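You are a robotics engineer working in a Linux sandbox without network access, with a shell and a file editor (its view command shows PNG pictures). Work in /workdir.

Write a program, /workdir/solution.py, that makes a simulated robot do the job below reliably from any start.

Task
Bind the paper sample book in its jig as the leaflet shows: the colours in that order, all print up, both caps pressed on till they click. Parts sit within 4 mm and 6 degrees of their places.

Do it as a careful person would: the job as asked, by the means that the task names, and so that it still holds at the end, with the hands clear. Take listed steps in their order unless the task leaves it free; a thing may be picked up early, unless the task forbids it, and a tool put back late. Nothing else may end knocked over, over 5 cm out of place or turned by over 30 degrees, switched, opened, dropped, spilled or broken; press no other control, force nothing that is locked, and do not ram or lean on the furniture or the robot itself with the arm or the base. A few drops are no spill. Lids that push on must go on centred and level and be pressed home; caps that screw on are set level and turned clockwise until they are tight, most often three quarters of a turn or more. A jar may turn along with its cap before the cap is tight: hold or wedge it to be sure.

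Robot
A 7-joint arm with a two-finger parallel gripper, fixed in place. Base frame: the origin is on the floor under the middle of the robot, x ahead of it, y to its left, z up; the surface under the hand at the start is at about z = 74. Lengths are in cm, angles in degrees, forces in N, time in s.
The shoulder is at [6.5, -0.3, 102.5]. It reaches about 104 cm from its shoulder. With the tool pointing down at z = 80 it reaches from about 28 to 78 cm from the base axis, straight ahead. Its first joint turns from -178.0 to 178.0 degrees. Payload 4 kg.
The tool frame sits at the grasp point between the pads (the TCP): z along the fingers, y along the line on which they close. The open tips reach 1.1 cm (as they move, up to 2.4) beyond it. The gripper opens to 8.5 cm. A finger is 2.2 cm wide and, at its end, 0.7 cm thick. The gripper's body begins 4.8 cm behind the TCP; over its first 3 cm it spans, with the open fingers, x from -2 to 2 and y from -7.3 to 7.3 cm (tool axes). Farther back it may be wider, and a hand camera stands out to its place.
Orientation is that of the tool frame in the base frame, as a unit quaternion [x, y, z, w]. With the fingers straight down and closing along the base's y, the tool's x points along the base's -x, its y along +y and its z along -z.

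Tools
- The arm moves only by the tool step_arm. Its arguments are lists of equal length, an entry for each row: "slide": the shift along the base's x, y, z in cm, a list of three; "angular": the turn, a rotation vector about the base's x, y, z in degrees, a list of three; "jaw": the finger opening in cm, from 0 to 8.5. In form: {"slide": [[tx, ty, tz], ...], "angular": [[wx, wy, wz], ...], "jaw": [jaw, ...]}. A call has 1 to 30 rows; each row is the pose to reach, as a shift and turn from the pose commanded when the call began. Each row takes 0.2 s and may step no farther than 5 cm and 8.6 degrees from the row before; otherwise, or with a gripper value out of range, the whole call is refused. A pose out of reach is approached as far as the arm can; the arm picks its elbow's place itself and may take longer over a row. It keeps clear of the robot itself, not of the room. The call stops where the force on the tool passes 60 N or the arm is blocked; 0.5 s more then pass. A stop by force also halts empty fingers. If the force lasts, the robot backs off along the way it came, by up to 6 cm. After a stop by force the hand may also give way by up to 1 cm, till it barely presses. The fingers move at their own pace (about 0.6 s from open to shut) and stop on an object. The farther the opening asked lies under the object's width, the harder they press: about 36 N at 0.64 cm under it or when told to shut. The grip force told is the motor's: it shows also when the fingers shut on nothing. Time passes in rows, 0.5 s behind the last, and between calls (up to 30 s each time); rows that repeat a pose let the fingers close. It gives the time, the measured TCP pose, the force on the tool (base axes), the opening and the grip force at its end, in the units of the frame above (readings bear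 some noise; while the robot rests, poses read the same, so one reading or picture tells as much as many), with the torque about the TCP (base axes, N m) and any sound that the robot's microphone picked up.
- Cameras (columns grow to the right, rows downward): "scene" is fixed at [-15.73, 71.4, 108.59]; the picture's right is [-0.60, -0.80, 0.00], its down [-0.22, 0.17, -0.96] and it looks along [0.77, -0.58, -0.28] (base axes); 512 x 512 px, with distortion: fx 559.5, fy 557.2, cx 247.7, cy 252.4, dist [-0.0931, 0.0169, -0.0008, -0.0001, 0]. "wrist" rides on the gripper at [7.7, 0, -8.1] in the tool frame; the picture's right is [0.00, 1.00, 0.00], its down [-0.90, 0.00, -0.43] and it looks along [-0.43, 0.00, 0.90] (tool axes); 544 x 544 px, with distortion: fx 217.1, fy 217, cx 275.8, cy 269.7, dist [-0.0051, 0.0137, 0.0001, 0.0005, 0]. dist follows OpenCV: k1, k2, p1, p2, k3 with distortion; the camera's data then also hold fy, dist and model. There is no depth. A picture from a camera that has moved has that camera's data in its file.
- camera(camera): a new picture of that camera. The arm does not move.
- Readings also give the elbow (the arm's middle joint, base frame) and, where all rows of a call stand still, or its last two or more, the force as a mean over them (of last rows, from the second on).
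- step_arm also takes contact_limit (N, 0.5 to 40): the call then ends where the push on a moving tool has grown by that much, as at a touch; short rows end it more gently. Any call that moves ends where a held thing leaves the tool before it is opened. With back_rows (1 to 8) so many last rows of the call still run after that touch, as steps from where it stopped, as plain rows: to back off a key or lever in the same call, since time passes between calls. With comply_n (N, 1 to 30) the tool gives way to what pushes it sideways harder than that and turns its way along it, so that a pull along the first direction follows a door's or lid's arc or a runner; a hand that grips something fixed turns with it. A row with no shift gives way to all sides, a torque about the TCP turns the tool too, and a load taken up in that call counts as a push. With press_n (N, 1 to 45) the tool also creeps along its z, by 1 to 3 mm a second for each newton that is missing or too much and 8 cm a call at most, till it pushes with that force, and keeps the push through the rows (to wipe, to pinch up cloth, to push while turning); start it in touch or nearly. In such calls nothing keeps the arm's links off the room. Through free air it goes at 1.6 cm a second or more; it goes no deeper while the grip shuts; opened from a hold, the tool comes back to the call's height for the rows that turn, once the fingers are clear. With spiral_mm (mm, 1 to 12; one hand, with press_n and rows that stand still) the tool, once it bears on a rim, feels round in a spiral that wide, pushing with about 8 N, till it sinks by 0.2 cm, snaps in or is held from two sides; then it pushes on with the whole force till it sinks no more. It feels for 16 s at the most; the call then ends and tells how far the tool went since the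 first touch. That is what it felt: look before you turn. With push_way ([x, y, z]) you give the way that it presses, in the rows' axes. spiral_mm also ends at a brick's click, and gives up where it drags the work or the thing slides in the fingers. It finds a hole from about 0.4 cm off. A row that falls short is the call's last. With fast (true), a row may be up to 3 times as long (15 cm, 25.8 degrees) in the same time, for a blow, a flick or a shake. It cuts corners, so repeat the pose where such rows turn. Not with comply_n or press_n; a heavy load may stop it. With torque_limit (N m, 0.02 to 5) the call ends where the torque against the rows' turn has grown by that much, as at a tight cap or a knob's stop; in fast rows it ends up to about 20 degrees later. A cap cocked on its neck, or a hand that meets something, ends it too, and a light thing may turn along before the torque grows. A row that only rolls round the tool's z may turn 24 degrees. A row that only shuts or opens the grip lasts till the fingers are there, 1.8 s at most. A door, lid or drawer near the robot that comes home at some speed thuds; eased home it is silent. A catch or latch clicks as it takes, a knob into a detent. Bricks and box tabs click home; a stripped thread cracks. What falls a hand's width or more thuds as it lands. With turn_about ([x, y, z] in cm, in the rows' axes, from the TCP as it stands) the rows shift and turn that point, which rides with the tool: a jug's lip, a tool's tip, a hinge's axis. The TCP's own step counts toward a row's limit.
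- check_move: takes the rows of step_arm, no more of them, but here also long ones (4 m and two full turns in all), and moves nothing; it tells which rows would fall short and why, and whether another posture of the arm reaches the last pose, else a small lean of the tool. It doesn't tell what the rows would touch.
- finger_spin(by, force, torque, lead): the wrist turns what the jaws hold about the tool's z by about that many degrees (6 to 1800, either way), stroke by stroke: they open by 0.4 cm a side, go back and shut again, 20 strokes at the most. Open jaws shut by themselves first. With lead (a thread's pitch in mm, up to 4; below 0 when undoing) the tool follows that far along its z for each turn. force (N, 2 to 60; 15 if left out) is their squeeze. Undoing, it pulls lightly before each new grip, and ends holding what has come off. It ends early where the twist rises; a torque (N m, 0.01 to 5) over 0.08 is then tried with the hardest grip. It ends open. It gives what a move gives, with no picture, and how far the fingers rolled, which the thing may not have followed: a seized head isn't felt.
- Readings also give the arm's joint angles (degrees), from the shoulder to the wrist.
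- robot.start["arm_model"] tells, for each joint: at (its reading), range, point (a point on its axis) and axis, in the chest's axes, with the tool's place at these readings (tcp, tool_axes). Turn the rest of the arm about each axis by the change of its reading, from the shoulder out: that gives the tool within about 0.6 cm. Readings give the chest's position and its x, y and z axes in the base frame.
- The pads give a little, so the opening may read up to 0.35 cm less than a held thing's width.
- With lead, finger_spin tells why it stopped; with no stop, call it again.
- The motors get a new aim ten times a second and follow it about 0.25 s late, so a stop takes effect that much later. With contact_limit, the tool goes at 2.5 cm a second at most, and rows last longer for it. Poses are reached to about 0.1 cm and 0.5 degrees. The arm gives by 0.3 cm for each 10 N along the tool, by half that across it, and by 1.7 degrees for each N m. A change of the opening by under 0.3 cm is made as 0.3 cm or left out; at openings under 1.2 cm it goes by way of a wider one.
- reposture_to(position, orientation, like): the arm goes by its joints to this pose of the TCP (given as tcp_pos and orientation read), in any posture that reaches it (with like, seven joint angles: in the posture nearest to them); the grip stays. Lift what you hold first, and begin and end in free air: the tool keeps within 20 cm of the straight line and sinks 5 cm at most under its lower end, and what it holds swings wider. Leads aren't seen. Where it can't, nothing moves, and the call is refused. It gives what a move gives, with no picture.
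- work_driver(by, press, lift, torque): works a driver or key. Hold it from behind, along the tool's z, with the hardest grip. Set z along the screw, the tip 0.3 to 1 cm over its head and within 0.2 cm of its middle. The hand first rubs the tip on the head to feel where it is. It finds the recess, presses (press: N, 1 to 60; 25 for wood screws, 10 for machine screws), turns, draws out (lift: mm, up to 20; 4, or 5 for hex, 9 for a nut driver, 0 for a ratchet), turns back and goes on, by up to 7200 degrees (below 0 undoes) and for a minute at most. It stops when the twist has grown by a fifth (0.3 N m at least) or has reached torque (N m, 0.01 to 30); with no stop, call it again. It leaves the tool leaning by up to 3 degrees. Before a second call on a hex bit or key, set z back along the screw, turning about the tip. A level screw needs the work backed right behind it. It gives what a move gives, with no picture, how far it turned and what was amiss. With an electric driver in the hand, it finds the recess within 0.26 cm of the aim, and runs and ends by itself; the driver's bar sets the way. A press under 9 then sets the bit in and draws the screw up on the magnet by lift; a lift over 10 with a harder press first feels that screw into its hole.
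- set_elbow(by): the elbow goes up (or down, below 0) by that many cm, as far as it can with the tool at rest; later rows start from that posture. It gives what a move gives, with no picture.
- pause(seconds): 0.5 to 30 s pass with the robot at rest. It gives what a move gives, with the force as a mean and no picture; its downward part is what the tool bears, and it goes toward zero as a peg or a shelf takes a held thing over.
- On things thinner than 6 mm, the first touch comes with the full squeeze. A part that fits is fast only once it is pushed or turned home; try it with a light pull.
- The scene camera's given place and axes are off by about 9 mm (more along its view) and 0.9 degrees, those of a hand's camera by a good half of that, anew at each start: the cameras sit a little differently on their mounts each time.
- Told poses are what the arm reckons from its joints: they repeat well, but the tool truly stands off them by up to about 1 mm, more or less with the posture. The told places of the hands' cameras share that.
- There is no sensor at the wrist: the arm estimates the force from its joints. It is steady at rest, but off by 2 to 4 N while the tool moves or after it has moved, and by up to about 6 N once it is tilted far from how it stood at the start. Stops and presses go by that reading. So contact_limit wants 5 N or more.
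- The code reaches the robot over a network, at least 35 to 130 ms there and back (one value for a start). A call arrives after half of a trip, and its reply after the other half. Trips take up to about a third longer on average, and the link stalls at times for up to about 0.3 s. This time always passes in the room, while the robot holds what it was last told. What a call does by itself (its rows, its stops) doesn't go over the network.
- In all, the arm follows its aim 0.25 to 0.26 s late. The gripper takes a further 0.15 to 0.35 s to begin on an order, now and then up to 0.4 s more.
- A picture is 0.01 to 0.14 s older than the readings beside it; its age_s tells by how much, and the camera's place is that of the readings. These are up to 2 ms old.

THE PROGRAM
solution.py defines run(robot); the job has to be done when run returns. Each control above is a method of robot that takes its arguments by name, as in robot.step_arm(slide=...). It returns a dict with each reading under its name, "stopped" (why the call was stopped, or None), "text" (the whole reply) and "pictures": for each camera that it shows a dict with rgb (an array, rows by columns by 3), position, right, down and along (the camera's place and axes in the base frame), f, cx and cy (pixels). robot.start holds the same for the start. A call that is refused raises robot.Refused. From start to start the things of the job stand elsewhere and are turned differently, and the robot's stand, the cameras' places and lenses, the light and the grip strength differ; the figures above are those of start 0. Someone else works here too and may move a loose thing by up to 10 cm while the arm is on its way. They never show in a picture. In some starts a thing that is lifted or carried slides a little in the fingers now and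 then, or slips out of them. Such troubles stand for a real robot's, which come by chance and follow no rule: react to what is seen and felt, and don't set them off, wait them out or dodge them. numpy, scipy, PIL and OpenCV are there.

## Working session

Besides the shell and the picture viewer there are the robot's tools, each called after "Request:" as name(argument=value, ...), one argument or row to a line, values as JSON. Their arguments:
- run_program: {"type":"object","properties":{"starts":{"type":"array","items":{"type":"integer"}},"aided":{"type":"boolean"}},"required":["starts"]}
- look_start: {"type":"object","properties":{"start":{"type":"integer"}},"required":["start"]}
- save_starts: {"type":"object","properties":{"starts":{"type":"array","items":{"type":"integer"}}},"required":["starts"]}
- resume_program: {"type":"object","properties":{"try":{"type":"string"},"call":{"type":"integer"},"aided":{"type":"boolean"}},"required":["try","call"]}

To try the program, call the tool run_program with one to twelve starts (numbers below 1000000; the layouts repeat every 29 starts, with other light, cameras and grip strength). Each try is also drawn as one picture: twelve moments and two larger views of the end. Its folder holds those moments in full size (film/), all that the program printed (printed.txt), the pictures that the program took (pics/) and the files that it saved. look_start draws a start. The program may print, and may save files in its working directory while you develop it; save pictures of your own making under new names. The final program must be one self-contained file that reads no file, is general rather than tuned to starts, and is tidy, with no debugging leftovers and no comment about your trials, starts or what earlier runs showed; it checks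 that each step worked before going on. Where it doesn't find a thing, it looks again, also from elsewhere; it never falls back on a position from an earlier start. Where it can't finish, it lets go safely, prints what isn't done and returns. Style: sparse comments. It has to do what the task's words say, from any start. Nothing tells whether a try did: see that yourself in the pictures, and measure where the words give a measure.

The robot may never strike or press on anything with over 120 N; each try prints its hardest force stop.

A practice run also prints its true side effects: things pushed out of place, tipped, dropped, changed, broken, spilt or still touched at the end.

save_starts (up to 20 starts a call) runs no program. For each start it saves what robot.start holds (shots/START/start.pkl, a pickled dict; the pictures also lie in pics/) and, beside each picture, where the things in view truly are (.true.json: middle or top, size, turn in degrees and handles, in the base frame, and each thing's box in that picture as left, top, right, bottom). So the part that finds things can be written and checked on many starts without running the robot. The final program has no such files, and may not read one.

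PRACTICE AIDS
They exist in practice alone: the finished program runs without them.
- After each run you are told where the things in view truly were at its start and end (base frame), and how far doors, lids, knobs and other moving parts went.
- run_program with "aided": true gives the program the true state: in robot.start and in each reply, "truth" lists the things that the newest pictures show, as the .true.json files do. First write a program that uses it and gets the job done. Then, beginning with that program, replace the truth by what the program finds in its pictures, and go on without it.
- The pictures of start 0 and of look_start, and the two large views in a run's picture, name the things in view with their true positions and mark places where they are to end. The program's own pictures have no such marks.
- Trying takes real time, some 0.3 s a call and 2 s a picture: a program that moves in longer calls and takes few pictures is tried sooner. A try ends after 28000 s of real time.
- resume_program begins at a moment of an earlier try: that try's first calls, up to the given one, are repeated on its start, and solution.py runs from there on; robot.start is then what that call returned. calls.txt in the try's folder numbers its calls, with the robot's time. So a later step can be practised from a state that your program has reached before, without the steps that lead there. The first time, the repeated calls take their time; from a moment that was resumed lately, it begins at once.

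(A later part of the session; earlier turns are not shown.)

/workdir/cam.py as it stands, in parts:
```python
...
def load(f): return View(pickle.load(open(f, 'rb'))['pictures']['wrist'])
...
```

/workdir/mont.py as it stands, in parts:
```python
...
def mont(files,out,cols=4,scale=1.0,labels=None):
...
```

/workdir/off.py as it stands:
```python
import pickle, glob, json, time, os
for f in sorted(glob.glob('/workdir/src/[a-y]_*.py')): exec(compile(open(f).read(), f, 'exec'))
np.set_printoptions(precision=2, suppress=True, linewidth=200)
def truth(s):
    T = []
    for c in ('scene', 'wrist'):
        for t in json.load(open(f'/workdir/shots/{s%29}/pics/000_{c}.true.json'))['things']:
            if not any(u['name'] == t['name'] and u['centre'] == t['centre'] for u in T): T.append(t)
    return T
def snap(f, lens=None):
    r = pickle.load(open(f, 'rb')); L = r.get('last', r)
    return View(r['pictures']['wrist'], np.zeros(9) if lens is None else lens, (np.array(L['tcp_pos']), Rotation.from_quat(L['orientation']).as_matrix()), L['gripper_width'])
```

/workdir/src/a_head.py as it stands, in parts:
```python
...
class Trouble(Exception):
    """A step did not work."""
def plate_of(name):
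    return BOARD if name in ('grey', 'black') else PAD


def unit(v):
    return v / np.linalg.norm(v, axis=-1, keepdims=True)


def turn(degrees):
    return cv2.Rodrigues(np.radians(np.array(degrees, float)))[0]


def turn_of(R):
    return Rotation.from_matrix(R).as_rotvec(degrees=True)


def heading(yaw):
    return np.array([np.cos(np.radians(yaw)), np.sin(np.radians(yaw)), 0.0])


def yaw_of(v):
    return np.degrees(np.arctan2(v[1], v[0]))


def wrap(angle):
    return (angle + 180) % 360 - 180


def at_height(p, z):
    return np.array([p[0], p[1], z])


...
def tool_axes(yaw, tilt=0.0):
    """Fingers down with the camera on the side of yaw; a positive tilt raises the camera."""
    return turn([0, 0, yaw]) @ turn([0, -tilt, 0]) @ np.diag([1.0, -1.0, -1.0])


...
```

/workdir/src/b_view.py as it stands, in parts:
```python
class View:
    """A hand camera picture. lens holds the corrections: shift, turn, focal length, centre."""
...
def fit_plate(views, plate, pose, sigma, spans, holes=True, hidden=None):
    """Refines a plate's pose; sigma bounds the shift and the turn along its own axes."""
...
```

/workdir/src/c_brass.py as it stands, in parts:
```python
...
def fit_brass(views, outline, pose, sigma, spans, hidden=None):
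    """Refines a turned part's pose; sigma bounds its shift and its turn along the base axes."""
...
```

View /workdir/start0/pics/000_scene.png

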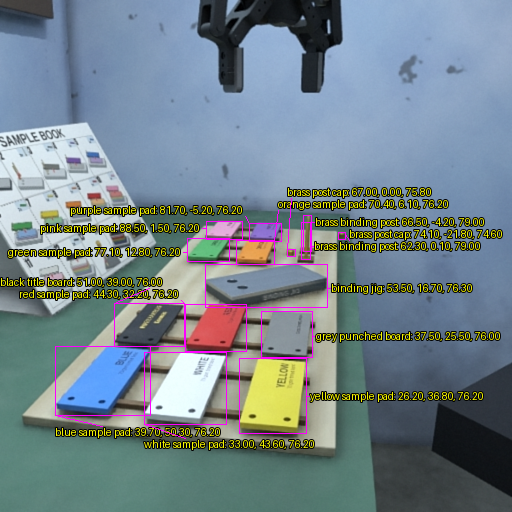

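```bash
cd /workdir && cat tab.py && python3 -c "
exec(open('off.py').read())
for t in truth(3): print(t)
" | cut -c1-330; nproc; free -g
```

```text
import json,pickle,glob,os,numpy as np
for s in sorted(int(d) for d in os.listdir('shots')):
    th={}
    L=[]
    for c in ('scene','wrist'):
        for t in json.load(open(f'shots/{s}/pics/000_{c}.true.json'))['things']:
            k=(t['name'],tuple(t['centre']))
            if k not in th: th[k]=t
    st=pickle.load(open(f'shots/{s}/start.pkl','rb'))
    print('==',s,st['tcp_pos'],st['orientation'],st['joint angles'],'cam',st['pictures']['scene']['position'],st['pictures']['scene']['along'])
    print('   ','; '.join(f"{t['name'].replace(' sample pad','').replace('brass ','')} {t['centre']} {t['yaw']:.0f}" + (f" tilt{t['tilt']}" if t['tilt'] else '') for k,t in sorted(th.items())))
{'name': 'binding jig', 'centre': [58.2, 32.5, 76.3], 'size': [18.0, 9.0, 2.2], 'yaw': 40.0, 'tilt': 0, 'foot_top_z': [75.2, 77.4], 'box': [174, 229, 276, 282]}
{'name': 'grey punched board', 'centre': [37.5, 32.6, 76.0], 'size': [13.5, 5.6, 0.3], 'yaw': -45.0, 'tilt': 0, 'foot_top_z': [75.9, 76.2], 'box': [210, 292, 284, 347]}
{'name': 'purple sample pad', 'centre': [81.7, 1.8, 76.2], 'size': [13.5, 5.6, 0.7], 'yaw': -45.0, 'tilt': 0, 'foot_top_z': [75.9, 76.6], 'box': [304, 182, 347, 207]}
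{'name': 'blue sample pad', 'centre': [39.7, 57.3, 76.2], 'size': [13.5, 5.6, 0.7], 'yaw': -45.0, 'tilt': 0, 'foot_top_z': [75.9, 76.6], 'box': [42, 302, 133, 365]}
{'name': 'green sample pad', 'centre': [77.1, 19.9, 76.2], 'size': [13.5, 5.6, 0.7], 'yaw': -45.0, 'tilt': 0, 'foot_top_z': [75.9, 76.6], 'box': [235, 195, 285, 224]}
{'name': 'yellow sample pad', 'centre': [26.2, 43.9, 76.2], 'size': [13.5, 5.6, 0.7], 'yaw': -45.0, 'tilt': 0, 'foot_top_z': [75.9, 76.6], 'box': [139, 341, 232, 419]}
{'name': 'orange sample pad', 'centre': [70.4, 13.2, 76.2], 'size': [13.5, 5.6, 0.7], 'yaw': -45.0, 'tilt': 0, 'foot_top_z': [75.9, 76.6], 'box': [273, 204, 322, 233]}
{'name': 'red sample pad', 'centre': [44.3, 39.3, 76.2], 'size': [13.5, 5.6, 0.7], 'yaw': -45.0, 'tilt': 0, 'foot_top_z': [75.9, 76.6], 'box': [161, 274, 236, 326]}
{'name': 'pink sample pad', 'centre': [88.5, 8.6, 76.2], 'size': [13.5, 5.6, 0.7], 'yaw': -45.0, 'tilt': 0, 'foot_top_z': [75.9, 76.6], 'box': [270, 175, 313, 198]}
{'name': 'white sample pad', 'centre': [33.0, 50.6, 76.2], 'size': [13.5, 5.6, 0.7], 'yaw': -45.0, 'tilt': 0, 'foot_top_z': [75.9, 76.6], 'box': [87, 320, 180, 391]}
{'name': 'black title board', 'centre': [51.0, 46.0, 76.0], 'size': [13.5, 5.6, 0.3], 'yaw': -45.0, 'tilt': 0, 'foot_top_z': [75.9, 76.2], 'box': [119, 263, 193, 308]}
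{'name': 'brass binding post', 'centre': [62.3, 7.1, 79.0], 'size': [1.6, 1.6, 7.6], 'yaw': -45.0, 'tilt': 0, 'foot_top_z': [75.2, 82.8], 'box': [333, 202, 342, 234]}
{'name': 'brass binding post', 'centre': [66.5, 2.9, 79.0], 'size': [1.6, 1.6, 7.6], 'yaw': -45.0, 'tilt': 0, 'foot_top_z': [75.2, 82.8], 'box': [344, 192, 352, 224]}
{'name': 'brass post cap', 'centre': [74.7, 29.8, 75.8], 'size': [1.6, 1.6, 1.2], 'yaw': 155.0, 'tilt': 0, 'foot_top_z': [75.2, 76.4], 'box': [217, 216, 225, 224]}
{'name': 'brass post cap', 'centre': [54.1, 14.8, 75.8], 'size': [1.6, 1.6, 1.2], 'yaw': -93.0, 'tilt': 0, 'foot_top_z': [75.2, 76.4], 'box': [313, 252, 322, 260]}
{'name': 'sample book board', 'centre': [57.3, 26.2, 74.9], 'size': [84.0, 32.0, 1.9], 'yaw': -45.0, 'tilt': 0, 'foot_top_z': [74.0, 75.9], 'box': [24, 178, 398, 443]}
2
               total        used        free      shared  buff/cache   available
Mem:               3           0           3           0           0           3
Swap:              0           0           0
```

```bash
cd /workdir && cat > src/d_arm.py <<'EOF'


class Kinematics:
    def __init__(self, start):
        model = start['arm_model']
        self.at = np.array(model['at'], float)
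        self.low, self.high = np.array(model['range'], float).T
        self.point = np.array(model['point'], float) + start['chest position']
        self.axis = unit(np.array(model['axis'], float))
        self.tcp = np.array(model['tcp'], float) + start['chest position']
        self.axes = Rotation.from_matrix(np.array(model['tool_axes'], float).T).as_matrix()
        self.base = self.point[0]

    def forward(self, q):
        R, t, points, axes = np.eye(3), np.zeros(3), [], []
        for axis, point, angle in zip(self.axis, self.point, q - self.at):
            points.append(R @ point + t)
            axes.append(R @ axis)
            step = turn(axis * angle)
            t, R = t + R @ (point - step @ point), R @ step
        return R @ self.tcp + t, R @ self.axes, np.array(points), np.array(axes)

    def solve(self, p, R, q):
        free = [0, 1, 3, 4, 5, 6]
        for _ in range(40):
            tcp, tool, points, axes = self.forward(q)
            error = np.r_[p - tcp, 30 * cv2.Rodrigues(R @ tool.T)[0].ravel()]
            if np.abs(error).max() < 0.01:
                return wrap(q)
            J = np.c_[np.cross(axes, tcp - points), 30 * axes].T[:, free]
            step = np.degrees(np.linalg.solve(J.T @ J + 0.5 * np.eye(6), J.T @ error))
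            q[free] += step * min(1, 25 / np.abs(step).max())
        return None

    def posture(self, p, R):
        """An elbow-up posture for the pose, clear of the joints' ends, or None."""
        azimuth = yaw_of(p - 31 * R[:, 2] - self.base)
        roll = np.degrees(np.arctan2(-R[0, 1], R[1, 1])) - azimuth + 180
        for swing in (0, 20, -20, 40, -40, 60, -60, 80, -80):
            q = self.solve(p, R, np.array([azimuth + swing / 2, 35, swing, 75, 0, 70, roll], float))
            if q is None and swing == 0:
                return None
            if q is not None and q[3] > 18 and np.all((q > self.low + 12) & (q < self.high - 12)):
                return q
        return None


class Arm:
    """Keeps track of the commanded pose, which the rows of a call start from."""

    def __init__(self, robot):
        self.robot, self.reading = robot, robot.start
        self.kinematics = Kinematics(robot.start)
        self.p, self.R = self.pose
        self.jaw = 8.5
        self.lens = np.zeros(9)

    @property
    def pose(self):
        return np.array(self.reading['tcp_pos'], float), Rotation.from_quat(self.reading['orientation']).as_matrix()

    @property
    def opening(self):
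        return self.reading['gripper_width']

    @property
    def force(self):
        return np.array(self.reading['contact_force'], float)

    def reaches(self, p, R):
        return self.kinematics.posture(p, R) is not None

    def move(self, p=None, R=None, jaw=None, pace=3.0, hold=1, **options):
        """Moves in a straight line, pace cm a row. Tells whether the arm got there unstopped."""
        p = self.p if p is None else np.array(p, float)
        R = self.R if R is None else R
        jaw = self.jaw if jaw is None else jaw
        shift, swing = p - self.p, turn_of(R @ self.R.T)
        count = max(1, int(np.ceil(max(np.linalg.norm(shift) / pace, np.linalg.norm(swing) / 7))))
        if count + hold > 30:
            return (self.move(self.p + shift / 2, turn(swing / 2) @ self.R, jaw, pace, 0, **options)
                    and self.move(p, R, jaw, pace, hold, **options))
        shares = np.r_[np.arange(1, count + 1) / count, np.ones(hold)]
        self.reading = self.robot.step_arm(slide=np.outer(shares, shift).tolist(), angular=np.outer(shares, swing).tolist(),
                                           jaw=[float(jaw)] * len(shares), **options)
        self.jaw = jaw
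        arrived = not self.reading['stopped'] and 'out of reach' not in self.reading['text']
        self.p, self.R = (p, R) if arrived and 'press_n' not in options else self.pose
        return arrived

    def jump(self, p, R):
        q = self.kinematics.posture(p, R)
        if q is None:
            raise Trouble('a pose is out of reach')
        self.reading = self.robot.reposture_to(position=np.array(p, float).tolist(), like=q.tolist(),
                                               orientation=Rotation.from_matrix(R).as_quat().tolist())
        self.p, self.R = np.array(p, float), R

    def look(self):
        picture = self.robot.camera(camera='wrist')['pictures']['wrist']
        return View(picture, self.lens, self.pose, self.opening)
EOF
cat > dev_hook.py <<'EOF'


import pickle as _pickle, time as _time
np.set_printoptions(precision=2, suppress=True, linewidth=220)


class Spy:
    def __init__(s, robot, verbose=True):
        s.r = robot; s.start = robot.start; s.Refused = robot.Refused; s.n = 0; s.calls = 0; s.last = robot.start; s.verbose = verbose; s.tag = ''
    def __getattr__(s, name):
        f = getattr(s.r, name)
        def call(**kw):
            L = f(**kw); s.calls += 1
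            if name == 'camera':
                s.n += 1
                R = {'pictures': {k: dict(v) for k, v in L['pictures'].items()}, 'truth': L.get('truth')}
                R['last'] = {k: v for k, v in s.last.items() if k not in ('pictures', 'truth')}
                _pickle.dump(R, open(f'snap_{s.n:03d}.pkl', 'wb'))
                if s.verbose: print(f'[{s.calls}] snap', s.n)
            elif 'tcp_pos' in L:
                s.last = L
                extra = [l for l in L['text'].split('\n') if not l.startswith(('t:', 'tcp', 'orient', 'contact_f', 'moment', 'gripper_w', 'grip_f', 'joint', 'elbow', 'chest'))]
                opt = {k: v for k, v in kw.items() if k not in ('slide', 'angular', 'jaw', 'position', 'orientation', 'like')}
                Rm = Rotation.from_quat(L['orientation']).as_matrix()
                if s.verbose: print(f'[{s.calls}]', name[:4], opt or '', L['t'], L['tcp_pos'], 'yaw %.1f tilt %.1f' % (yaw_of(np.cross(UP, Rm[:, 1])), np.degrees(np.arcsin(Rm[2, 0]))), 'F', L['contact_force'], 'M', L['moment'], 'w', L['gripper_width'], L['grip_force'], L['stopped'] or '', extra or '', {k: v for k, v in L.items() if k not in ('stopped','text','t','tcp_pos','orientation','contact_force','moment','gripper_width','grip_force','joint angles','elbow','chest position','chest axes','truth','pictures')} or '')
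            return L
        return call
EOF
cat > mk.sh <<'EOF'
#!/bin/bash
# usage: mk.sh experiment.py   -> solution.py = sources + hook + experiment
cd /workdir; cat src/[a-y]_*.py dev_hook.py "$1" > solution.py; python3 -m py_compile solution.py
EOF
chmod +x mk.sh; mkdir -p exp
cat > exp/e1.py <<'EOF'

LENS3 = np.array([-0.238,-0.635,-0.272,-0.25,-0.51,-0.59,-.59,-.25,-.32])
def run(robot):
    robot = Spy(robot)
    a = Arm(robot); a.lens = LENS3
    jig = (np.array([58.2, 32.5, 77.4]), turn([0, 0, 220]))
    posts = [np.array([62.25, 7.05, 75.2]), np.array([66.5, 2.8, 75.2])]
    R = tool_axes(45)
    V = []
    for yaw in (45, 135, -45):
        R = tool_axes(yaw)
        a.jump(at_height(jig[0] + jig[1] @ [5.55, 0, 0], 86) - 2 * heading(yaw), R); V.append(a.look())
    jig, share = fit_plate(V, JIG, jig, (0.5, 0.5, .3, 1e-2, 1e-2, 4), (4, 2, 1.5))
    print('jig', jig[0], yaw_of(jig[1][:, 0]), share)
    socks = jig[0] + HOLES @ jig[1].T
    print(socks)
    for i in (0, 1):
        R = tool_axes(45)
        a.jump(at_height(posts[i], 92), R)
        a.move(jaw=2.5); a.look()
        a.move(at_height(posts[i], 83.0), pace=2); a.look()
        a.move(jaw=0, hold=3); a.look()
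        a.move(at_height(posts[i], 90), pace=1.5); a.look()
        R = tool_axes(40)
        a.jump(at_height(socks[i], 91), R); a.look()
        a.move(at_height(socks[i], 85.7), pace=2); a.look()
        a.move(at_height(socks[i], 83.5), pace=0.2, contact_limit=6); a.look()
        a.move(jaw=2.0, hold=3); a.look()
        a.move(at_height(socks[i], 92)); a.look()
    robot.camera(camera='scene')
EOF
./mk.sh exp/e1.py
```

```text
(no output)
```

Request:
run_program(
  starts=[3],
  aided=true,
)

```text
start 3: the program ran to its end; ended at 65 s after 45 calls; force stops 0; side effects: none; picture: runs/007_start3/film.png
truly, at the start (base frame, cm): binding jig middle [58.2, 32.5, 76.3], turned 40.0 degrees; grey punched board middle [37.5, 32.6, 76.0], turned -45.0 degrees; purple sample pad middle [81.7, 1.8, 76.2], turned -45.0 degrees; blue sample pad middle [39.7, 57.3, 76.2], turned -45.0 degrees; green sample pad middle [77.1, 19.9, 76.2], turned -45.0 degrees; yellow sample pad middle [26.2, 43.9, 76.2], turned -45.0 degrees; orange sample pad middle [70.4, 13.2, 76.2], turned -45.0 degrees; red sample pad middle [44.3, 39.3, 76.2], turned -45.0 degrees; pink sample pad middle [88.5, 8.6, 76.2], turned -45.0 degrees; white sample pad middle [33.0, 50.6, 76.2], turned -45.0 degrees; black title board middle [51.0, 46.0, 76.0], turned -45.0 degrees; brass binding post middle [62.3, 7.1, 79.0], turned -45.0 degrees; brass binding post middle [66.5, 2.9, 79.0], turned -45.0 degrees; brass post cap middle [74.7, 29.8, 75.8], turned 155.0 degrees; brass post cap middle [54.1, 14.8, 75.8], turned -93.0 degrees; sample book board middle [57.3, 26.2, 74.9], turned -45.0 degrees
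truly, at the end (base frame, cm): binding jig middle [58.2, 32.5, 76.3], turned 40.0 degrees; grey punched board middle [37.5, 32.6, 76.0], turned -45.0 degrees; purple sample pad middle [81.7, 1.8, 76.2], turned -45.0 degrees; blue sample pad middle [39.7, 57.3, 76.2], turned -45.0 degrees; green sample pad middle [77.1, 19.9, 76.2], turned -45.0 degrees; yellow sample pad middle [26.2, 43.9, 76.2], turned -45.0 degrees; orange sample pad middle [70.4, 13.2, 76.2], turned -45.0 degrees; red sample pad middle [44.3, 39.3, 76.2], turned -45.0 degrees; pink sample pad middle [88.5, 8.6, 76.2], turned -45.0 degrees; white sample pad middle [33.0, 50.6, 76.2], turned -45.0 degrees; black title board middle [51.0, 46.0, 76.0], turned -45.0 degrees; brass binding post middle [62.3, 7.1, 79.0], turned -46.0 degrees; brass binding post middle [52.8, 30.2, 80.6], turned -50.0 degrees; brass post cap middle [74.7, 29.8, 75.8], turned 155.0 degrees; brass post cap middle [54.1, 14.8, 75.8], turned -93.0 degrees; sample book board middle [57.3, 26.2, 74.9], turned -45.0 degrees
nts allow a turn about the tool's z of": [220.0, -200.0]}
[25] snap 12
[26] repo  47.6 [66.51, 2.82, 92.0] yaw 44.8 tilt 0.0 F [-1.1, 1.1, -0.8] M [-0.24, -0.12, 0.0] w 2.02 0.1   
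[27] step  49.0 [66.5, 2.83, 91.99] yaw 44.8 tilt 0.0 F [-1.3, 1.1, -0.8] M [-0.24, -0.14, 0.0] w 2.48 0.0  ['mean force: [-1.28, 1.12, -0.76]'] {'mean force': [-1.28, 1.12, -0.76], "joints allow a turn about the tool's z of": [240.0, -150.0]}
[28] snap 13
[29] step  50.8 [66.53, 2.8, 82.99] yaw 44.8 tilt 0.0 F [-1.1, -0.8, 1.0] M [0.1, -0.16, 0.16] w 2.48 0.1   {"joints allow a turn about the tool's z of": [250.0, -160.0]}
[30] snap 14
[31] step  52.7 [66.53, 2.8, 83.0] yaw 44.8 tilt 0.0 F [-1.1, -0.8, 1.2] M [0.09, -0.17, 0.15] w 0.61 34.8  ['mean force: [-1.06, -0.76, 1.05]'] {'mean force': [-1.06, -0.76, 1.05], "joints allow a turn about the tool's z of": [250.0, -160.0]}
[32] snap 15
[33] step  54.5 [66.53, 2.8, 90.03] yaw 44.8 tilt 0.0 F [-0.5, -1.5, -1.1] M [0.18, 0.02, 0.03] w 0.61 34.4   {"joints allow a turn about the tool's z of": [250.0, -150.0]}
[34] snap 16
[35] repo  57.1 [52.88, 30.21, 90.99] yaw 40.2 tilt -0.3 F [-0.6, -0.9, -0.3] M [0.31, -0.08, 0.08] w 0.61 35.1   
[36] snap 17
[37] step  58.5 [52.79, 30.13, 85.64] yaw 40.2 tilt -0.3 F [-2.0, -2.0, 0.5] M [0.26, -0.45, 0.05] w 0.61 34.3   {"joints allow a turn about the tool's z of": [220.0, -200.0]}
[38] snap 18
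[39] step {'contact_limit': 6} 61.1 [52.84, 30.13, 84.6] yaw 40.2 tilt -0.3 F [-0.6, -1.2, 1.9] M [0.23, 0.08, 0.23] w 0.61 34.7 stopped in row 9: the force on the tool changed by as much as was asked; the commanded pose now lies on the row's line, as far along as the tool got ["stopped in row 9: the force on the tool changed by as much as was asked; the commanded pose now lies on the row's line, as far along as the tool got"] {"joints allow a turn about the tool's z of": [220.0, -210.0], 'stopped in row 9': "the force on the tool changed by as much as was asked; the commanded pose now lies on the row's line, as far along as the tool got"}
[40] snap 19
[41] step  63.1 [52.84, 30.13, 84.6] yaw 40.2 tilt -0.3 F [-0.5, -1.0, 1.7] M [0.22, 0.07, 0.23] w 2.02 0.0  ['mean force: [-0.55, -1.0, 1.77]'] {'mean force': [-0.55, -1.0, 1.77], "joints allow a turn about the tool's z of": [220.0, -210.0]}
[42] snap 20
[43] step  64.5 [52.85, 30.17, 91.99] yaw 40.2 tilt -0.3 F [0.5, -0.9, -0.1] M [0.16, 0.12, -0.01] w 2.02 0.1   {"joints allow a turn about the tool's z of": [220.0, -200.0]}
[44] snap 21
[45] snap 22
```

```bash
cd /workdir && sed -e 's/{"joints allow[^}]*}//; s/{.mean force.*//; s/\[.mean force[^]]*\].\]//' runs/007_start3/printed.txt | cut -c1-200 | head -34; cat mont.py
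```

```text
[1] repo  6.4 [52.58, 27.5, 86.04] yaw 45.0 tilt -0.1 F [-1.3, 0.5, -0.3] M [-0.08, -0.1, 0.04] w 8.53 0.1   
[2] snap 1
[3] repo  11.8 [55.36, 27.49, 86.03] yaw 134.7 tilt -0.1 F [-0.5, -1.0, -0.6] M [0.04, 0.06, 0.21] w 8.53 0.1   
[4] snap 2
[5] repo  21.8 [52.52, 30.32, 86.01] yaw -44.8 tilt -0.1 F [-0.5, -1.6, 0.0] M [0.26, -0.23, -0.07] w 8.53 0.2   
[6] snap 3
jig [58.19 32.44 77.37] -139.6863872312449 0.796124031007752
[[55.06 27.56 77.37]
 [52.86 30.15 77.37]]
[7] repo  28.5 [62.24, 7.04, 91.97] yaw 44.9 tilt 0.3 F [-2.1, -1.4, 0.0] M [0.27, -0.2, 0.08] w 8.53 0.1   
[8] step  30.0 [62.24, 7.05, 91.98] yaw 44.9 tilt 0.3 F [-2.1, -1.4, 0.0] M [0.28, -0.19, 0.08] w 2.56 0.1   
[9] snap 4
[10] step  31.9 [62.25, 7.07, 82.97] yaw 44.9 tilt 0.3 F [-1.4, -0.9, -0.9] M [0.19, -0.09, 0.06] w 2.56 0.1   
[11] snap 5
[12] step  33.7 [62.25, 7.07, 82.98] yaw 44.9 tilt 0.3 F [-1.3, -0.9, -0.9] M [0.19, -0.09, 0.08] w 0.61 34.3   
[13] snap 6
[14] step  35.1 [62.18, 7.05, 89.42] yaw 44.9 tilt 0.3 F [-0.1, -0.3, 0.0] M [0.13, 0.08, -0.03] w 0.0 29.9 stopped in row 5: the held thing left the tool; the commanded pose is now the measured one [
[15] snap 7
[16] repo  37.3 [55.05, 27.55, 91.01] yaw 40.1 tilt 0.2 F [-1.0, -0.6, 1.4] M [0.13, -0.07, -0.03] w 0.0 29.9   
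[17] snap 8
[18] step  38.7 [55.02, 27.52, 85.71] yaw 40.1 tilt 0.0 F [-0.5, -1.7, 0.2] M [0.23, -0.05, -0.04] w 0.0 29.9   
[19] snap 9
[20] step {'contact_limit': 6} 42.0 [55.03, 27.56, 83.51] yaw 40.1 tilt 0.0 F [-0.6, 0.2, -0.2] M [-0.07, 0.03, 0.11] w 0.0 29.8   
[21] snap 10
[22] step  43.8 [55.04, 27.57, 83.52] yaw 40.1 tilt 0.0 F [-0.6, 0.2, -0.3] M [-0.07, 0.06, 0.12] w 2.02 0.0   
[23] snap 11
[24] step  45.2 [55.07, 27.56, 92.05] yaw 40.1 tilt -0.0 F [-1.9, -0.5, 0.7] M [0.09, -0.35, 0.0] w 2.02 0.0   
[25] snap 12
[26] repo  47.6 [66.51, 2.82, 92.0] yaw 44.8 tilt 0.0 F [-1.1, 1.1, -0.8] M [-0.24, -0.12, 0.0] w 2.02 0.1   
[27] step  49.0 [66.5, 2.83, 91.99] yaw 44.8 tilt 0.0 F [-1.3, 1.1, -0.8] M [-0.24, -0.14, 0.0] w 2.48 0.0   
[28] snap 13
[29] step  50.8 [66.53, 2.8, 82.99] yaw 44.8 tilt 0.0 F [-1.1, -0.8, 1.0] M [0.1, -0.16, 0.16] w 2.48 0.1   
[30] snap 14
[31] step  52.7 [66.53, 2.8, 83.0] yaw 44.8 tilt 0.0 F [-1.1, -0.8, 1.2] M [0.09, -0.17, 0.15] w 0.61 34.8   
import sys,cv2,numpy as np
def mont(files,out,cols=4,scale=1.0,labels=None):
    ims=[cv2.imread(f) if isinstance(f,str) else f for f in files]
    ims=[cv2.resize(i,None,fx=scale,fy=scale,interpolation=cv2.INTER_CUBIC if scale>1 else cv2.INTER_AREA) for i in ims]
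    h=max(i.shape[0] for i in ims);w=max(i.shape[1] for i in ims)
    rows=(len(ims)+cols-1)//cols
    M=np.zeros((rows*h,cols*w,3),np.uint8)
    for k,i in enumerate(ims):
        i=i.copy()
        if labels: cv2.putText(i,str(labels[k]),(5,20),0,0.7,(0,255,255),2)
        M[k//cols*h:k//cols*h+i.shape[0],k%cols*w:k%cols*w+i.shape[1]]=i
    cv2.imwrite(out,M)
```

```bash
cd /workdir && cat > sm.py <<'EOF'
import sys,pickle,cv2,numpy as np
from mont import mont
# usage: sm.py run out cols scale x0,y0,x1,y1 n1 n2 ...
run,out,cols,scale,box=sys.argv[1:6]; ns=[int(n) for n in sys.argv[6:]]
x0,y0,x1,y1=map(int,box.split(','))
ims=[]
for n in ns:
    p=pickle.load(open(f'runs/{run}/snap_{n:03d}.pkl','rb'))['pictures']
    ims.append(np.ascontiguousarray(list(p.values())[0]['rgb'][y0:y1,x0:x1,::-1]))
mont(ims,out,int(cols),float(scale),ns)
EOF
python3 - <<'EOF'
import re
s=open('/workdir/dev_hook.py').read()
s=s.replace("'elbow', 'chest'))]","'elbow', 'chest', 'joints allow', 'mean force', 'stopped in'))]")
s=s.replace(", {k: v for k, v in L.items() if k not in ('stopped','text','t','tcp_pos','orientation','contact_force','moment','gripper_width','grip_force','joint angles','elbow','chest position','chest axes','truth','pictures')} or '')",")")
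s=s.replace("L['stopped'] or ''","(L['stopped'] or '')[:90]")
open('/workdir/dev_hook.py','w').write(s)
EOF
python3 sm.py 007_start3 v/a.png 4 1 130,130,420,420 5 6 7 14 15 16 17 18 19 20 21 8
```

```text
(no output)
```

View /workdir/v/a.png

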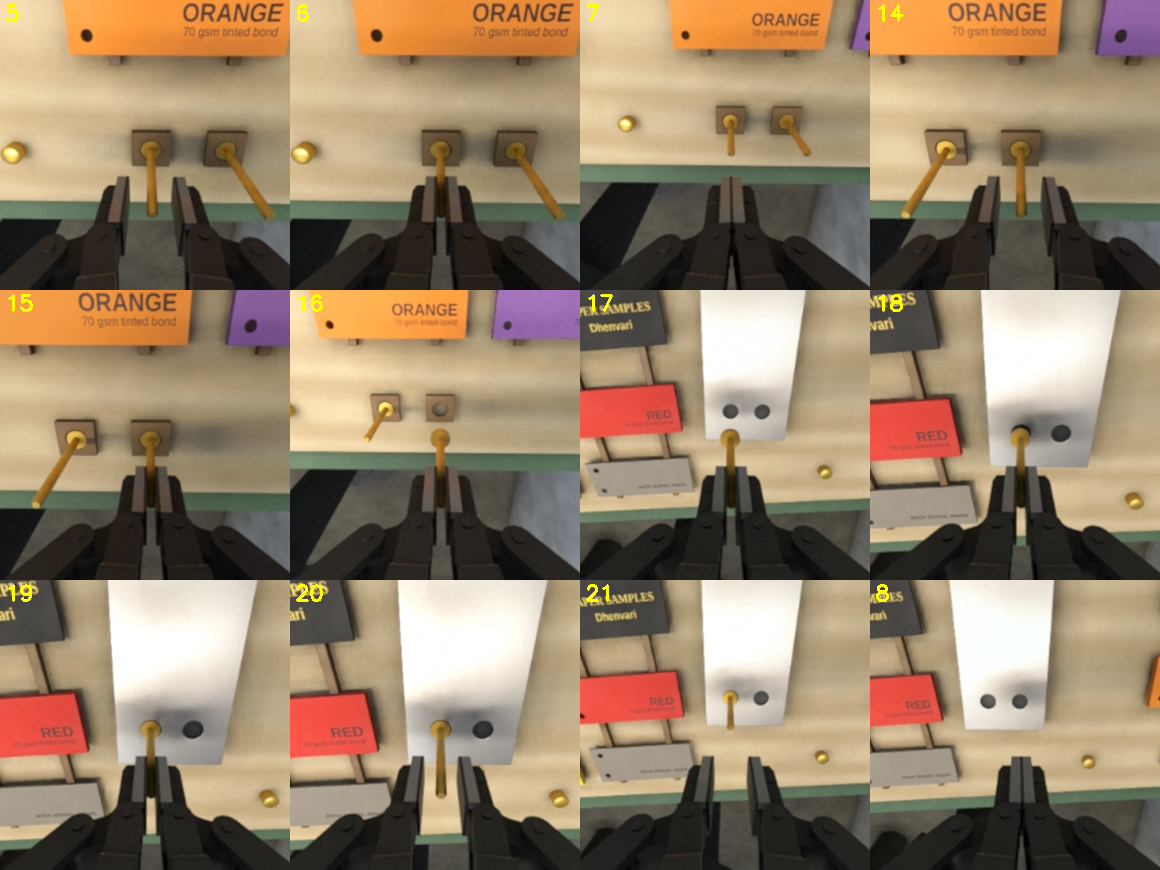

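```bash
cd /workdir && cat > exp/e2.py <<'EOF'

LENS3 = np.array([-0.238,-0.635,-0.272,-0.25,-0.51,-0.59,-.59,-.25,-.32])
def run(robot):
    robot = Spy(robot)
    a = Arm(robot); a.lens = LENS3
    jig = (np.array([58.19, 32.44, 77.4]), turn([0, 0, -139.69]))
    post = np.array([62.25, 7.05, 75.2])
    socks = jig[0] + HOLES @ jig[1].T
    R = tool_axes(45)
    a.jump(at_height(post, 92), R)
    a.move(jaw=2.5)
    a.move(at_height(post, 83.0), pace=2)
    a.move(jaw=0, hold=3)
    a.move(at_height(post, 90), pace=1.5); a.look()
    a.jump(at_height(socks[0], 91), R)
    a.move(at_height(socks[0], 85.7), pace=2)
    a.move(at_height(socks[0], 83.5), pace=0.2, contact_limit=6)
    a.move(jaw=2.0, hold=3)
    a.move(at_height(socks[0], 92)); a.look()
    for name, c in (('grey', [37.5, 32.6]), ('red', [44.3, 39.3]), ('white', [33.0, 50.6])):
        plate = plate_of(name)
        pose = np.array(c + [75.9 + plate.height]), turn([0, 0, 135])
        R = tool_axes(135)
        a.jump(at_height(pose[0], 88), R)
        a.move(jaw=7.2); v1 = a.look()
        pose, share = fit_plate([v1], plate, pose, LEVEL, (4, 2, 1.5)); print(name, pose[0], yaw_of(pose[1][:, 0]), share)
        R = tool_axes(yaw_of(pose[1][:, 0]))
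        a.move(at_height(pose[0], 80), R)
        a.move(at_height(pose[0], 75.75 + 2.03), R, pace=1); a.look()
        a.move(jaw=5.2, hold=4); a.look()
        T = a.pose
        inhand = T[1].T @ (pose[0] - T[0]), T[1].T @ pose[1]
        if not a.move(at_height(pose[0], 88), pace=1.5): print('LOST'); a.look(); return
        v = a.look(); T = a.pose
        fitted, share = fit_plate([v], plate, (T[0] + T[1] @ inhand[0], T[1] @ inhand[1]), (.5, .2, .3, 3, 5, 2), (4, 2, 1.5))
        inhand2 = T[1].T @ (fitted[0] - T[0]), T[1].T @ fitted[1]
        print('in hand', inhand[0], inhand2[0], turn_of(inhand2[1] @ inhand[1].T), share)
        def tool_for(z):
            R = jig[1] @ inhand2[1].T
            return at_height(jig[0], z + plate.height) - R @ inhand2[0], R
        a.jump(*tool_for(87.5)); a.look()
        a.move(*tool_for(85.2), pace=1); a.look()
        a.move(*tool_for(83.0), pace=0.25, contact_limit=6); a.look()
        a.move(*tool_for(77.3), pace=0.5, contact_limit=6); a.look()
        a.move(jaw=7.0, hold=3); a.look()
        a.move(at_height(a.p, 92)); a.look()
    robot.camera(camera='scene')
EOF
./mk.sh exp/e2.py
```

```text
(no output)
```

Request:
resume_program(
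  try="007_start3",
  call=43,
  aided=true,
)

```text
start 3: the program ran to its end; ended at 212 s after 79 calls; force stops 0; side effects: none; picture: runs/008_start3/film.png
truly, at the start (base frame, cm): binding jig middle [58.2, 32.5, 76.3], turned 40.0 degrees; grey punched board middle [37.5, 32.6, 76.0], turned -45.0 degrees; purple sample pad middle [81.7, 1.8, 76.2], turned -45.0 degrees; blue sample pad middle [39.7, 57.3, 76.2], turned -45.0 degrees; green sample pad middle [77.1, 19.9, 76.2], turned -45.0 degrees; yellow sample pad middle [26.2, 43.9, 76.2], turned -45.0 degrees; orange sample pad middle [70.4, 13.2, 76.2], turned -45.0 degrees; red sample pad middle [44.3, 39.3, 76.2], turned -45.0 degrees; pink sample pad middle [88.5, 8.6, 76.2], turned -45.0 degrees; white sample pad middle [33.0, 50.6, 76.2], turned -45.0 degrees; black title board middle [51.0, 46.0, 76.0], turned -45.0 degrees; brass binding post middle [62.3, 7.1, 79.0], turned -45.0 degrees; brass binding post middle [66.5, 2.9, 79.0], turned -45.0 degrees; brass post cap middle [74.7, 29.8, 75.8], turned 155.0 degrees; brass post cap middle [54.1, 14.8, 75.8], turned -93.0 degrees; sample book board middle [57.3, 26.2, 74.9], turned -45.0 degrees
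truly, at the end (base frame, cm): binding jig middle [58.2, 32.5, 76.3], turned 40.0 degrees; grey punched board middle [58.1, 32.5, 77.5], turned 40.0 degrees; purple sample pad middle [81.7, 1.8, 76.2], turned -45.0 degrees; blue sample pad middle [39.7, 57.3, 76.2], turned -45.0 degrees; green sample pad middle [77.1, 19.9, 76.2], turned -45.0 degrees; yellow sample pad middle [26.2, 43.9, 76.2], turned -45.0 degrees; orange sample pad middle [70.4, 13.2, 76.2], turned -45.0 degrees; red sample pad middle [58.1, 32.5, 78.0], turned 40.0 degrees; pink sample pad middle [88.5, 8.6, 76.2], turned -45.0 degrees; white sample pad middle [58.1, 32.5, 78.7], turned 41.0 degrees; black title board middle [51.0, 46.0, 76.0], turned -45.0 degrees; brass binding post middle [55.0, 27.6, 80.6], turned -47.0 degrees; brass binding post middle [52.8, 30.2, 80.6], turned -50.0 degrees; brass post cap middle [74.7, 29.8, 75.8], turned 155.0 degrees; brass post cap middle [54.1, 14.8, 75.8], turned -93.0 degrees; sample book board middle [57.3, 26.2, 74.9], turned -45.0 degrees
0.21, 0.02] w 5.62 17.7  
[46] snap 17
[47] step  157.5 [58.17, 32.49, 87.25] yaw -139.7 tilt -0.3 F [-1.4, 0.5, -1.5] M [-0.09, -0.1, 0.05] w 5.62 17.8  
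[48] snap 18
[49] step {'contact_limit': 6} 160.2 [58.12, 32.47, 84.94] yaw -139.7 tilt -0.0 F [-0.7, -0.9, 0.4] M [0.07, -0.08, 0.11] w 5.62 17.4  
[50] snap 19
[51] step {'contact_limit': 6} 163.4 [58.19, 32.48, 79.6] yaw -139.6 tilt -0.3 F [-1.9, -1.5, 3.7] M [0.13, 0.0, 0.14] w 5.62 17.6  
[52] snap 20
[53] step  165.7 [58.19, 32.49, 79.62] yaw -139.6 tilt -0.2 F [-0.5, -0.6, -0.4] M [0.11, 0.01, 0.13] w 6.98 0.0  
[54] snap 21
[55] step  167.5 [58.2, 32.47, 92.02] yaw -139.6 tilt -0.1 F [-0.2, -1.4, -0.2] M [0.18, -0.01, 0.08] w 6.98 0.0  
[56] snap 22
[57] repo  180.0 [33.05, 50.59, 88.05] yaw 135.0 tilt -0.3 F [0.4, 1.5, 0.0] M [-0.15, 0.16, 0.09] w 6.98 0.1  
[58] step  181.5 [32.96, 50.61, 88.07] yaw 135.0 tilt -0.3 F [0.2, 1.1, -0.3] M [-0.09, 0.07, 0.07] w 7.31 0.0  
[59] snap 23
white [32.97 50.6  76.6 ] 134.9633756455332 1.0077519379844961
[60] step  182.9 [32.96, 50.61, 79.98] yaw 135.0 tilt -0.3 F [-0.8, 0.2, 0.5] M [0.03, -0.14, 0.1] w 7.31 0.1  
[61] step  184.3 [32.97, 50.62, 77.77] yaw 135.0 tilt -0.3 F [-0.5, 0.1, 0.2] M [-0.08, 0.02, 0.06] w 7.31 0.0  
[62] snap 24
[63] step  186.3 [32.98, 50.63, 77.8] yaw 135.0 tilt -0.3 F [-0.3, -0.2, 0.3] M [-0.03, 0.03, 0.04] w 5.62 18.0  
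[64] snap 25
[65] step  188.6 [32.95, 50.61, 88.06] yaw 135.0 tilt -0.3 F [1.0, -1.0, -0.5] M [0.09, 0.24, 0.0] w 5.62 17.2  
[66] snap 26
in hand [-0.01 -0.03  1.2 ] [-0.   -0.08  1.24] [-0.31 -0.27  0.04] 0.7751937984496124
[67] repo  201.1 [58.14, 32.53, 89.38] yaw -139.5 tilt 0.2 F [-0.4, 0.4, -1.5] M [-0.15, 0.1, -0.03] w 5.62 17.4  
[68] snap 27
[69] step  202.6 [58.09, 32.49, 87.1] yaw -139.5 tilt 0.2 F [0.3, -0.1, 0.8] M [0.06, 0.13, 0.06] w 5.62 18.0  
[70] snap 28
[71] step {'contact_limit': 6} 205.2 [58.14, 32.5, 84.86] yaw -139.5 tilt 0.2 F [0.9, 0.0, 0.1] M [-0.11, 0.22, 0.03] w 5.62 17.6  
[72] snap 29
[73] step {'contact_limit': 6} 208.2 [58.09, 32.49, 80.36] yaw -139.5 tilt 0.2 F [-0.8, 1.2, 0.2] M [-0.36, -0.01, 0.04] w 5.62 17.4 stopped in row 12: the force on the tool changed by as much as was asked; the commanded po 
[74] snap 30
[75] step  210.0 [58.09, 32.5, 80.36] yaw -139.5 tilt 0.2 F [-0.4, 1.5, -0.6] M [-0.34, 0.0, 0.05] w 6.98 0.0  
[76] snap 31
[77] step  211.7 [58.14, 32.52, 91.98] yaw -139.5 tilt 0.2 F [-1.5, -0.1, -1.2] M [0.05, -0.16, 0.08] w 6.98 0.2  
[78] snap 32
[79] snap 33
```

```bash
cd /workdir && cut -c1-190 runs/008_start3/printed.txt | grep -v snap | sed -n 8,36p; python3 sm.py 008_start3 v/a.png 4 0.8 100,60,450,420 4 5 6 7 8 9 10 11 12 27 29 32
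```

```text
[9] step {'contact_limit': 6} 79.6 [55.08, 27.53, 84.57] yaw 44.9 tilt -0.1 F [0.0, -0.8, 1.4] M [0.03, -0.04, 0.26] w 0.61 35.1 stopped in row 9: the force on the tool changed by as much as
[10] step  81.3 [55.08, 27.53, 84.57] yaw 44.8 tilt -0.1 F [0.0, -0.8, 1.1] M [0.05, -0.04, 0.26] w 2.02 0.1  
[11] step  82.7 [55.04, 27.6, 92.02] yaw 44.8 tilt -0.1 F [-0.8, -0.7, -0.2] M [0.2, -0.18, 0.06] w 2.02 0.1  
[13] repo  87.2 [37.5, 32.63, 88.05] yaw 135.1 tilt -0.1 F [-0.3, -1.0, 0.1] M [0.21, -0.12, -0.02] w 2.02 0.0  
[14] step  89.0 [37.51, 32.63, 88.04] yaw 135.1 tilt -0.1 F [-0.3, -1.0, 0.2] M [0.21, -0.11, -0.03] w 7.24 0.0  
grey [37.56 32.52 76.2 ] 134.82462924848804 0.9391891891891891
[16] step  90.5 [37.56, 32.51, 79.98] yaw 135.1 tilt -0.1 F [-0.1, -0.6, 0.6] M [0.0, 0.04, 0.05] w 7.24 0.1  
[17] step  91.8 [37.52, 32.52, 77.8] yaw 134.7 tilt -0.1 F [-0.4, 0.0, -0.4] M [0.04, -0.09, 0.12] w 7.24 0.1  
[19] step  94.0 [37.56, 32.55, 77.82] yaw 134.7 tilt -0.2 F [-0.8, -1.4, 3.1] M [0.13, -0.11, 0.05] w 5.62 20.7  
[21] step  96.3 [37.59, 32.48, 88.04] yaw 134.7 tilt -0.0 F [-0.5, 0.1, -1.1] M [-0.04, -0.18, -0.02] w 5.62 20.5  
in hand [-0.02 -0.02  1.62] [-0.05 -0.08  1.7 ] [ 0.06 -0.27  0.21] 0.6589147286821705
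[23] repo  109.7 [58.1, 32.46, 89.48] yaw -139.4 tilt 0.0 F [0.3, -1.2, -0.2] M [0.15, 0.0, -0.02] w 5.62 20.5  
[25] step  111.2 [58.1, 32.42, 87.16] yaw -139.4 tilt 0.0 F [-1.3, 0.4, 2.3] M [-0.13, -0.28, 0.16] w 5.62 20.3  
[27] step {'contact_limit': 6} 113.8 [58.08, 32.5, 85.0] yaw -139.4 tilt 0.0 F [-0.7, -0.2, 0.6] M [-0.06, -0.19, 0.03] w 5.62 20.4  
[29] step {'contact_limit': 6} 117.0 [58.15, 32.44, 79.45] yaw -139.4 tilt -0.1 F [-1.5, 0.3, 4.7] M [-0.21, -0.32, 0.08] w 5.62 20.3  
[31] step  118.7 [58.12, 32.43, 79.3] yaw -139.4 tilt 0.2 F [-0.5, 0.0, 0.0] M [-0.02, -0.1, 0.06] w 6.98 0.0  
[33] step  120.5 [58.12, 32.46, 92.04] yaw -139.4 tilt 0.2 F [-1.6, -0.5, -0.8] M [0.05, -0.19, -0.08] w 6.98 0.0  
[35] repo  133.9 [44.3, 39.27, 88.05] yaw 134.8 tilt -0.3 F [-0.4, -0.9, -1.1] M [0.14, -0.1, 0.03] w 6.98 0.0  
[36] step  135.4 [44.3, 39.27, 88.05] yaw 134.8 tilt -0.3 F [-0.5, -0.8, -1.0] M [0.12, -0.1, 0.03] w 7.31 0.0  
red [44.26 39.26 76.6 ] 134.96765519050538 1.006201550387597
[38] step  136.8 [44.31, 39.22, 79.96] yaw 134.8 tilt -0.3 F [-0.7, -1.3, -0.2] M [0.04, -0.05, 0.1] w 7.31 0.0  
[39] step  138.2 [44.25, 39.21, 77.76] yaw 134.8 tilt -0.3 F [-0.2, -1.2, 0.1] M [0.25, 0.03, 0.04] w 7.31 0.0  
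[41] step  140.4 [44.27, 39.23, 77.79] yaw 134.8 tilt -0.3 F [-0.1, -1.6, 0.4] M [0.3, 0.02, 0.06] w 5.62 17.6  
[43] step  142.7 [44.24, 39.25, 88.04] yaw 134.8 tilt -0.3 F [-0.6, 0.6, -1.9] M [0.01, -0.03, -0.02] w 5.62 17.6  
in hand [0.03 0.02 1.19] [ 0.01 -0.06  1.29] [ 0.12 -0.22  0.29] 0.7596899224806202
[45] repo  156.1 [58.17, 32.47, 89.43] yaw -139.1 tilt -0.1 F [-1.9, -1.4, -0.9] M [0.16, -0.21, 0.02] w 5.62 17.7  
[47] step  157.5 [58.17, 32.49, 87.25] yaw -139.7 tilt -0.3 F [-1.4, 0.5, -1.5] M [-0.09, -0.1, 0.05] w 5.62 17.8  
[49] step {'contact_limit': 6} 160.2 [58.12, 32.47, 84.94] yaw -139.7 tilt -0.0 F [-0.7, -0.9, 0.4] M [0.07, -0.08, 0.11] w 5.62 17.4  
[51] step {'contact_limit': 6} 163.4 [58.19, 32.48, 79.6] yaw -139.6 tilt -0.3 F [-1.9, -1.5, 3.7] M [0.13, 0.0, 0.14] w 5.62 17.6  
```

View /workdir/v/a.png

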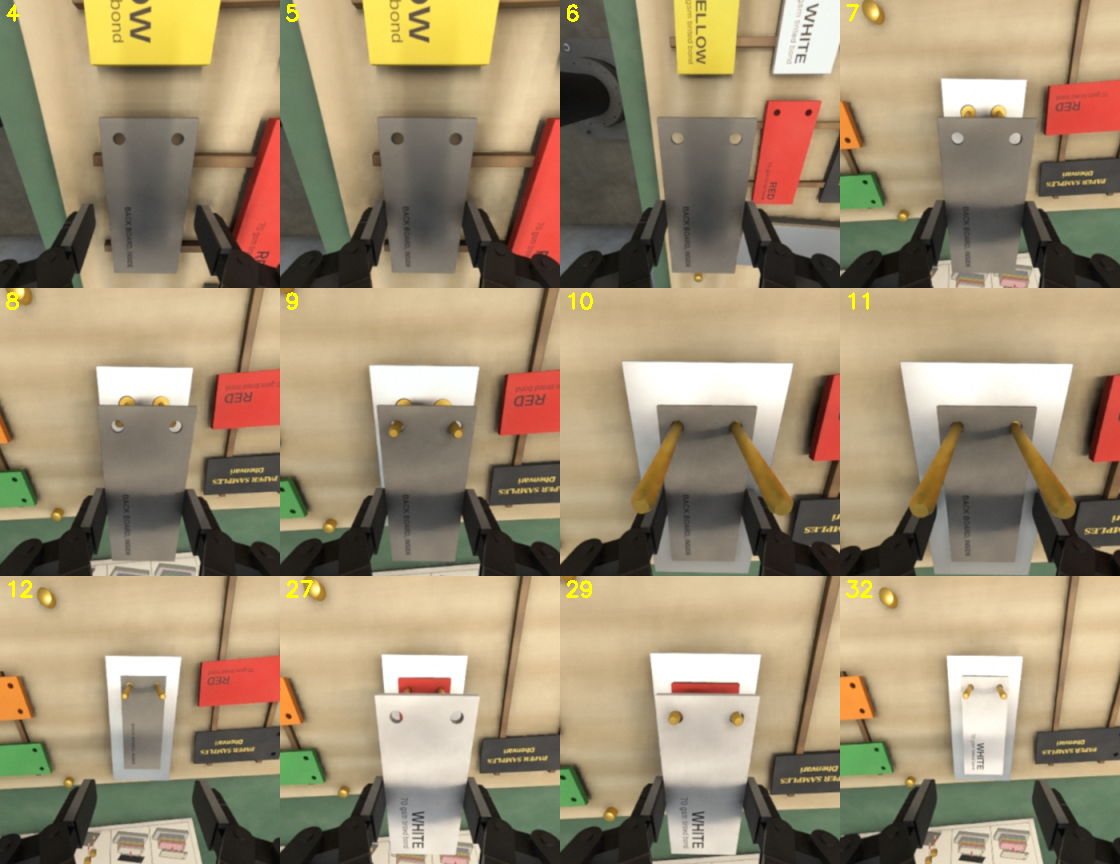

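```bash
cd /workdir && cat > exp/e3.py <<'EOF'

LENS3 = np.array([-0.238,-0.635,-0.272,-0.25,-0.51,-0.59,-.59,-.25,-.32])
def run(robot):
    robot = Spy(robot)
    a = Arm(robot); a.lens = LENS3
    jig = (np.array([58.19, 32.44, 77.4]), turn([0, 0, -139.69]))
    socks = jig[0] + HOLES @ jig[1].T
    for i, c in enumerate(([54.1, 14.8, 75.8], [74.7, 29.8, 75.8])):
        cap = np.array(c), np.eye(3)
        R = tool_axes(40)
        a.jump(at_height(c, 88), R)
        a.move(at_height(c, 81), jaw=3.2); v = a.look()
        cap, share = fit_brass([v], cap_outline, cap, (.4, .4, 1e-3, 1e-2, 1e-2, 1e-2), (5, 3, 1.5)); print(cap[0], share)
        a.move(at_height(cap[0], 75.45 + 2.46), pace=1); a.look()
        a.move(jaw=0, hold=4); a.look()
        if not a.move(at_height(a.p, 89), pace=1.5): print('LOST'); return
        a.look()
        a.jump(at_height(socks[i], 90), R); a.look()
        a.move(at_height(socks[i], 87.6), pace=1); a.look()
        a.move(at_height(socks[i], 85), pace=0.15, contact_limit=6); a.look()
        print(a.reading['text'])
        if i == 0:
            for k in range(14):
                a.move(a.p - 0.12 * UP, hold=2)
                if a.force[2] > 45: break
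        else:
            for n in (10, 20, 30, 40):
                a.move(hold=8, press_n=n); print(a.reading['text'])
        a.look()
        a.move(jaw=3.0, hold=3); a.look()
        a.move(at_height(a.p, 92)); a.look()
    robot.camera(camera='scene')
EOF
./mk.sh exp/e3.py
```

```text
(no output)
```

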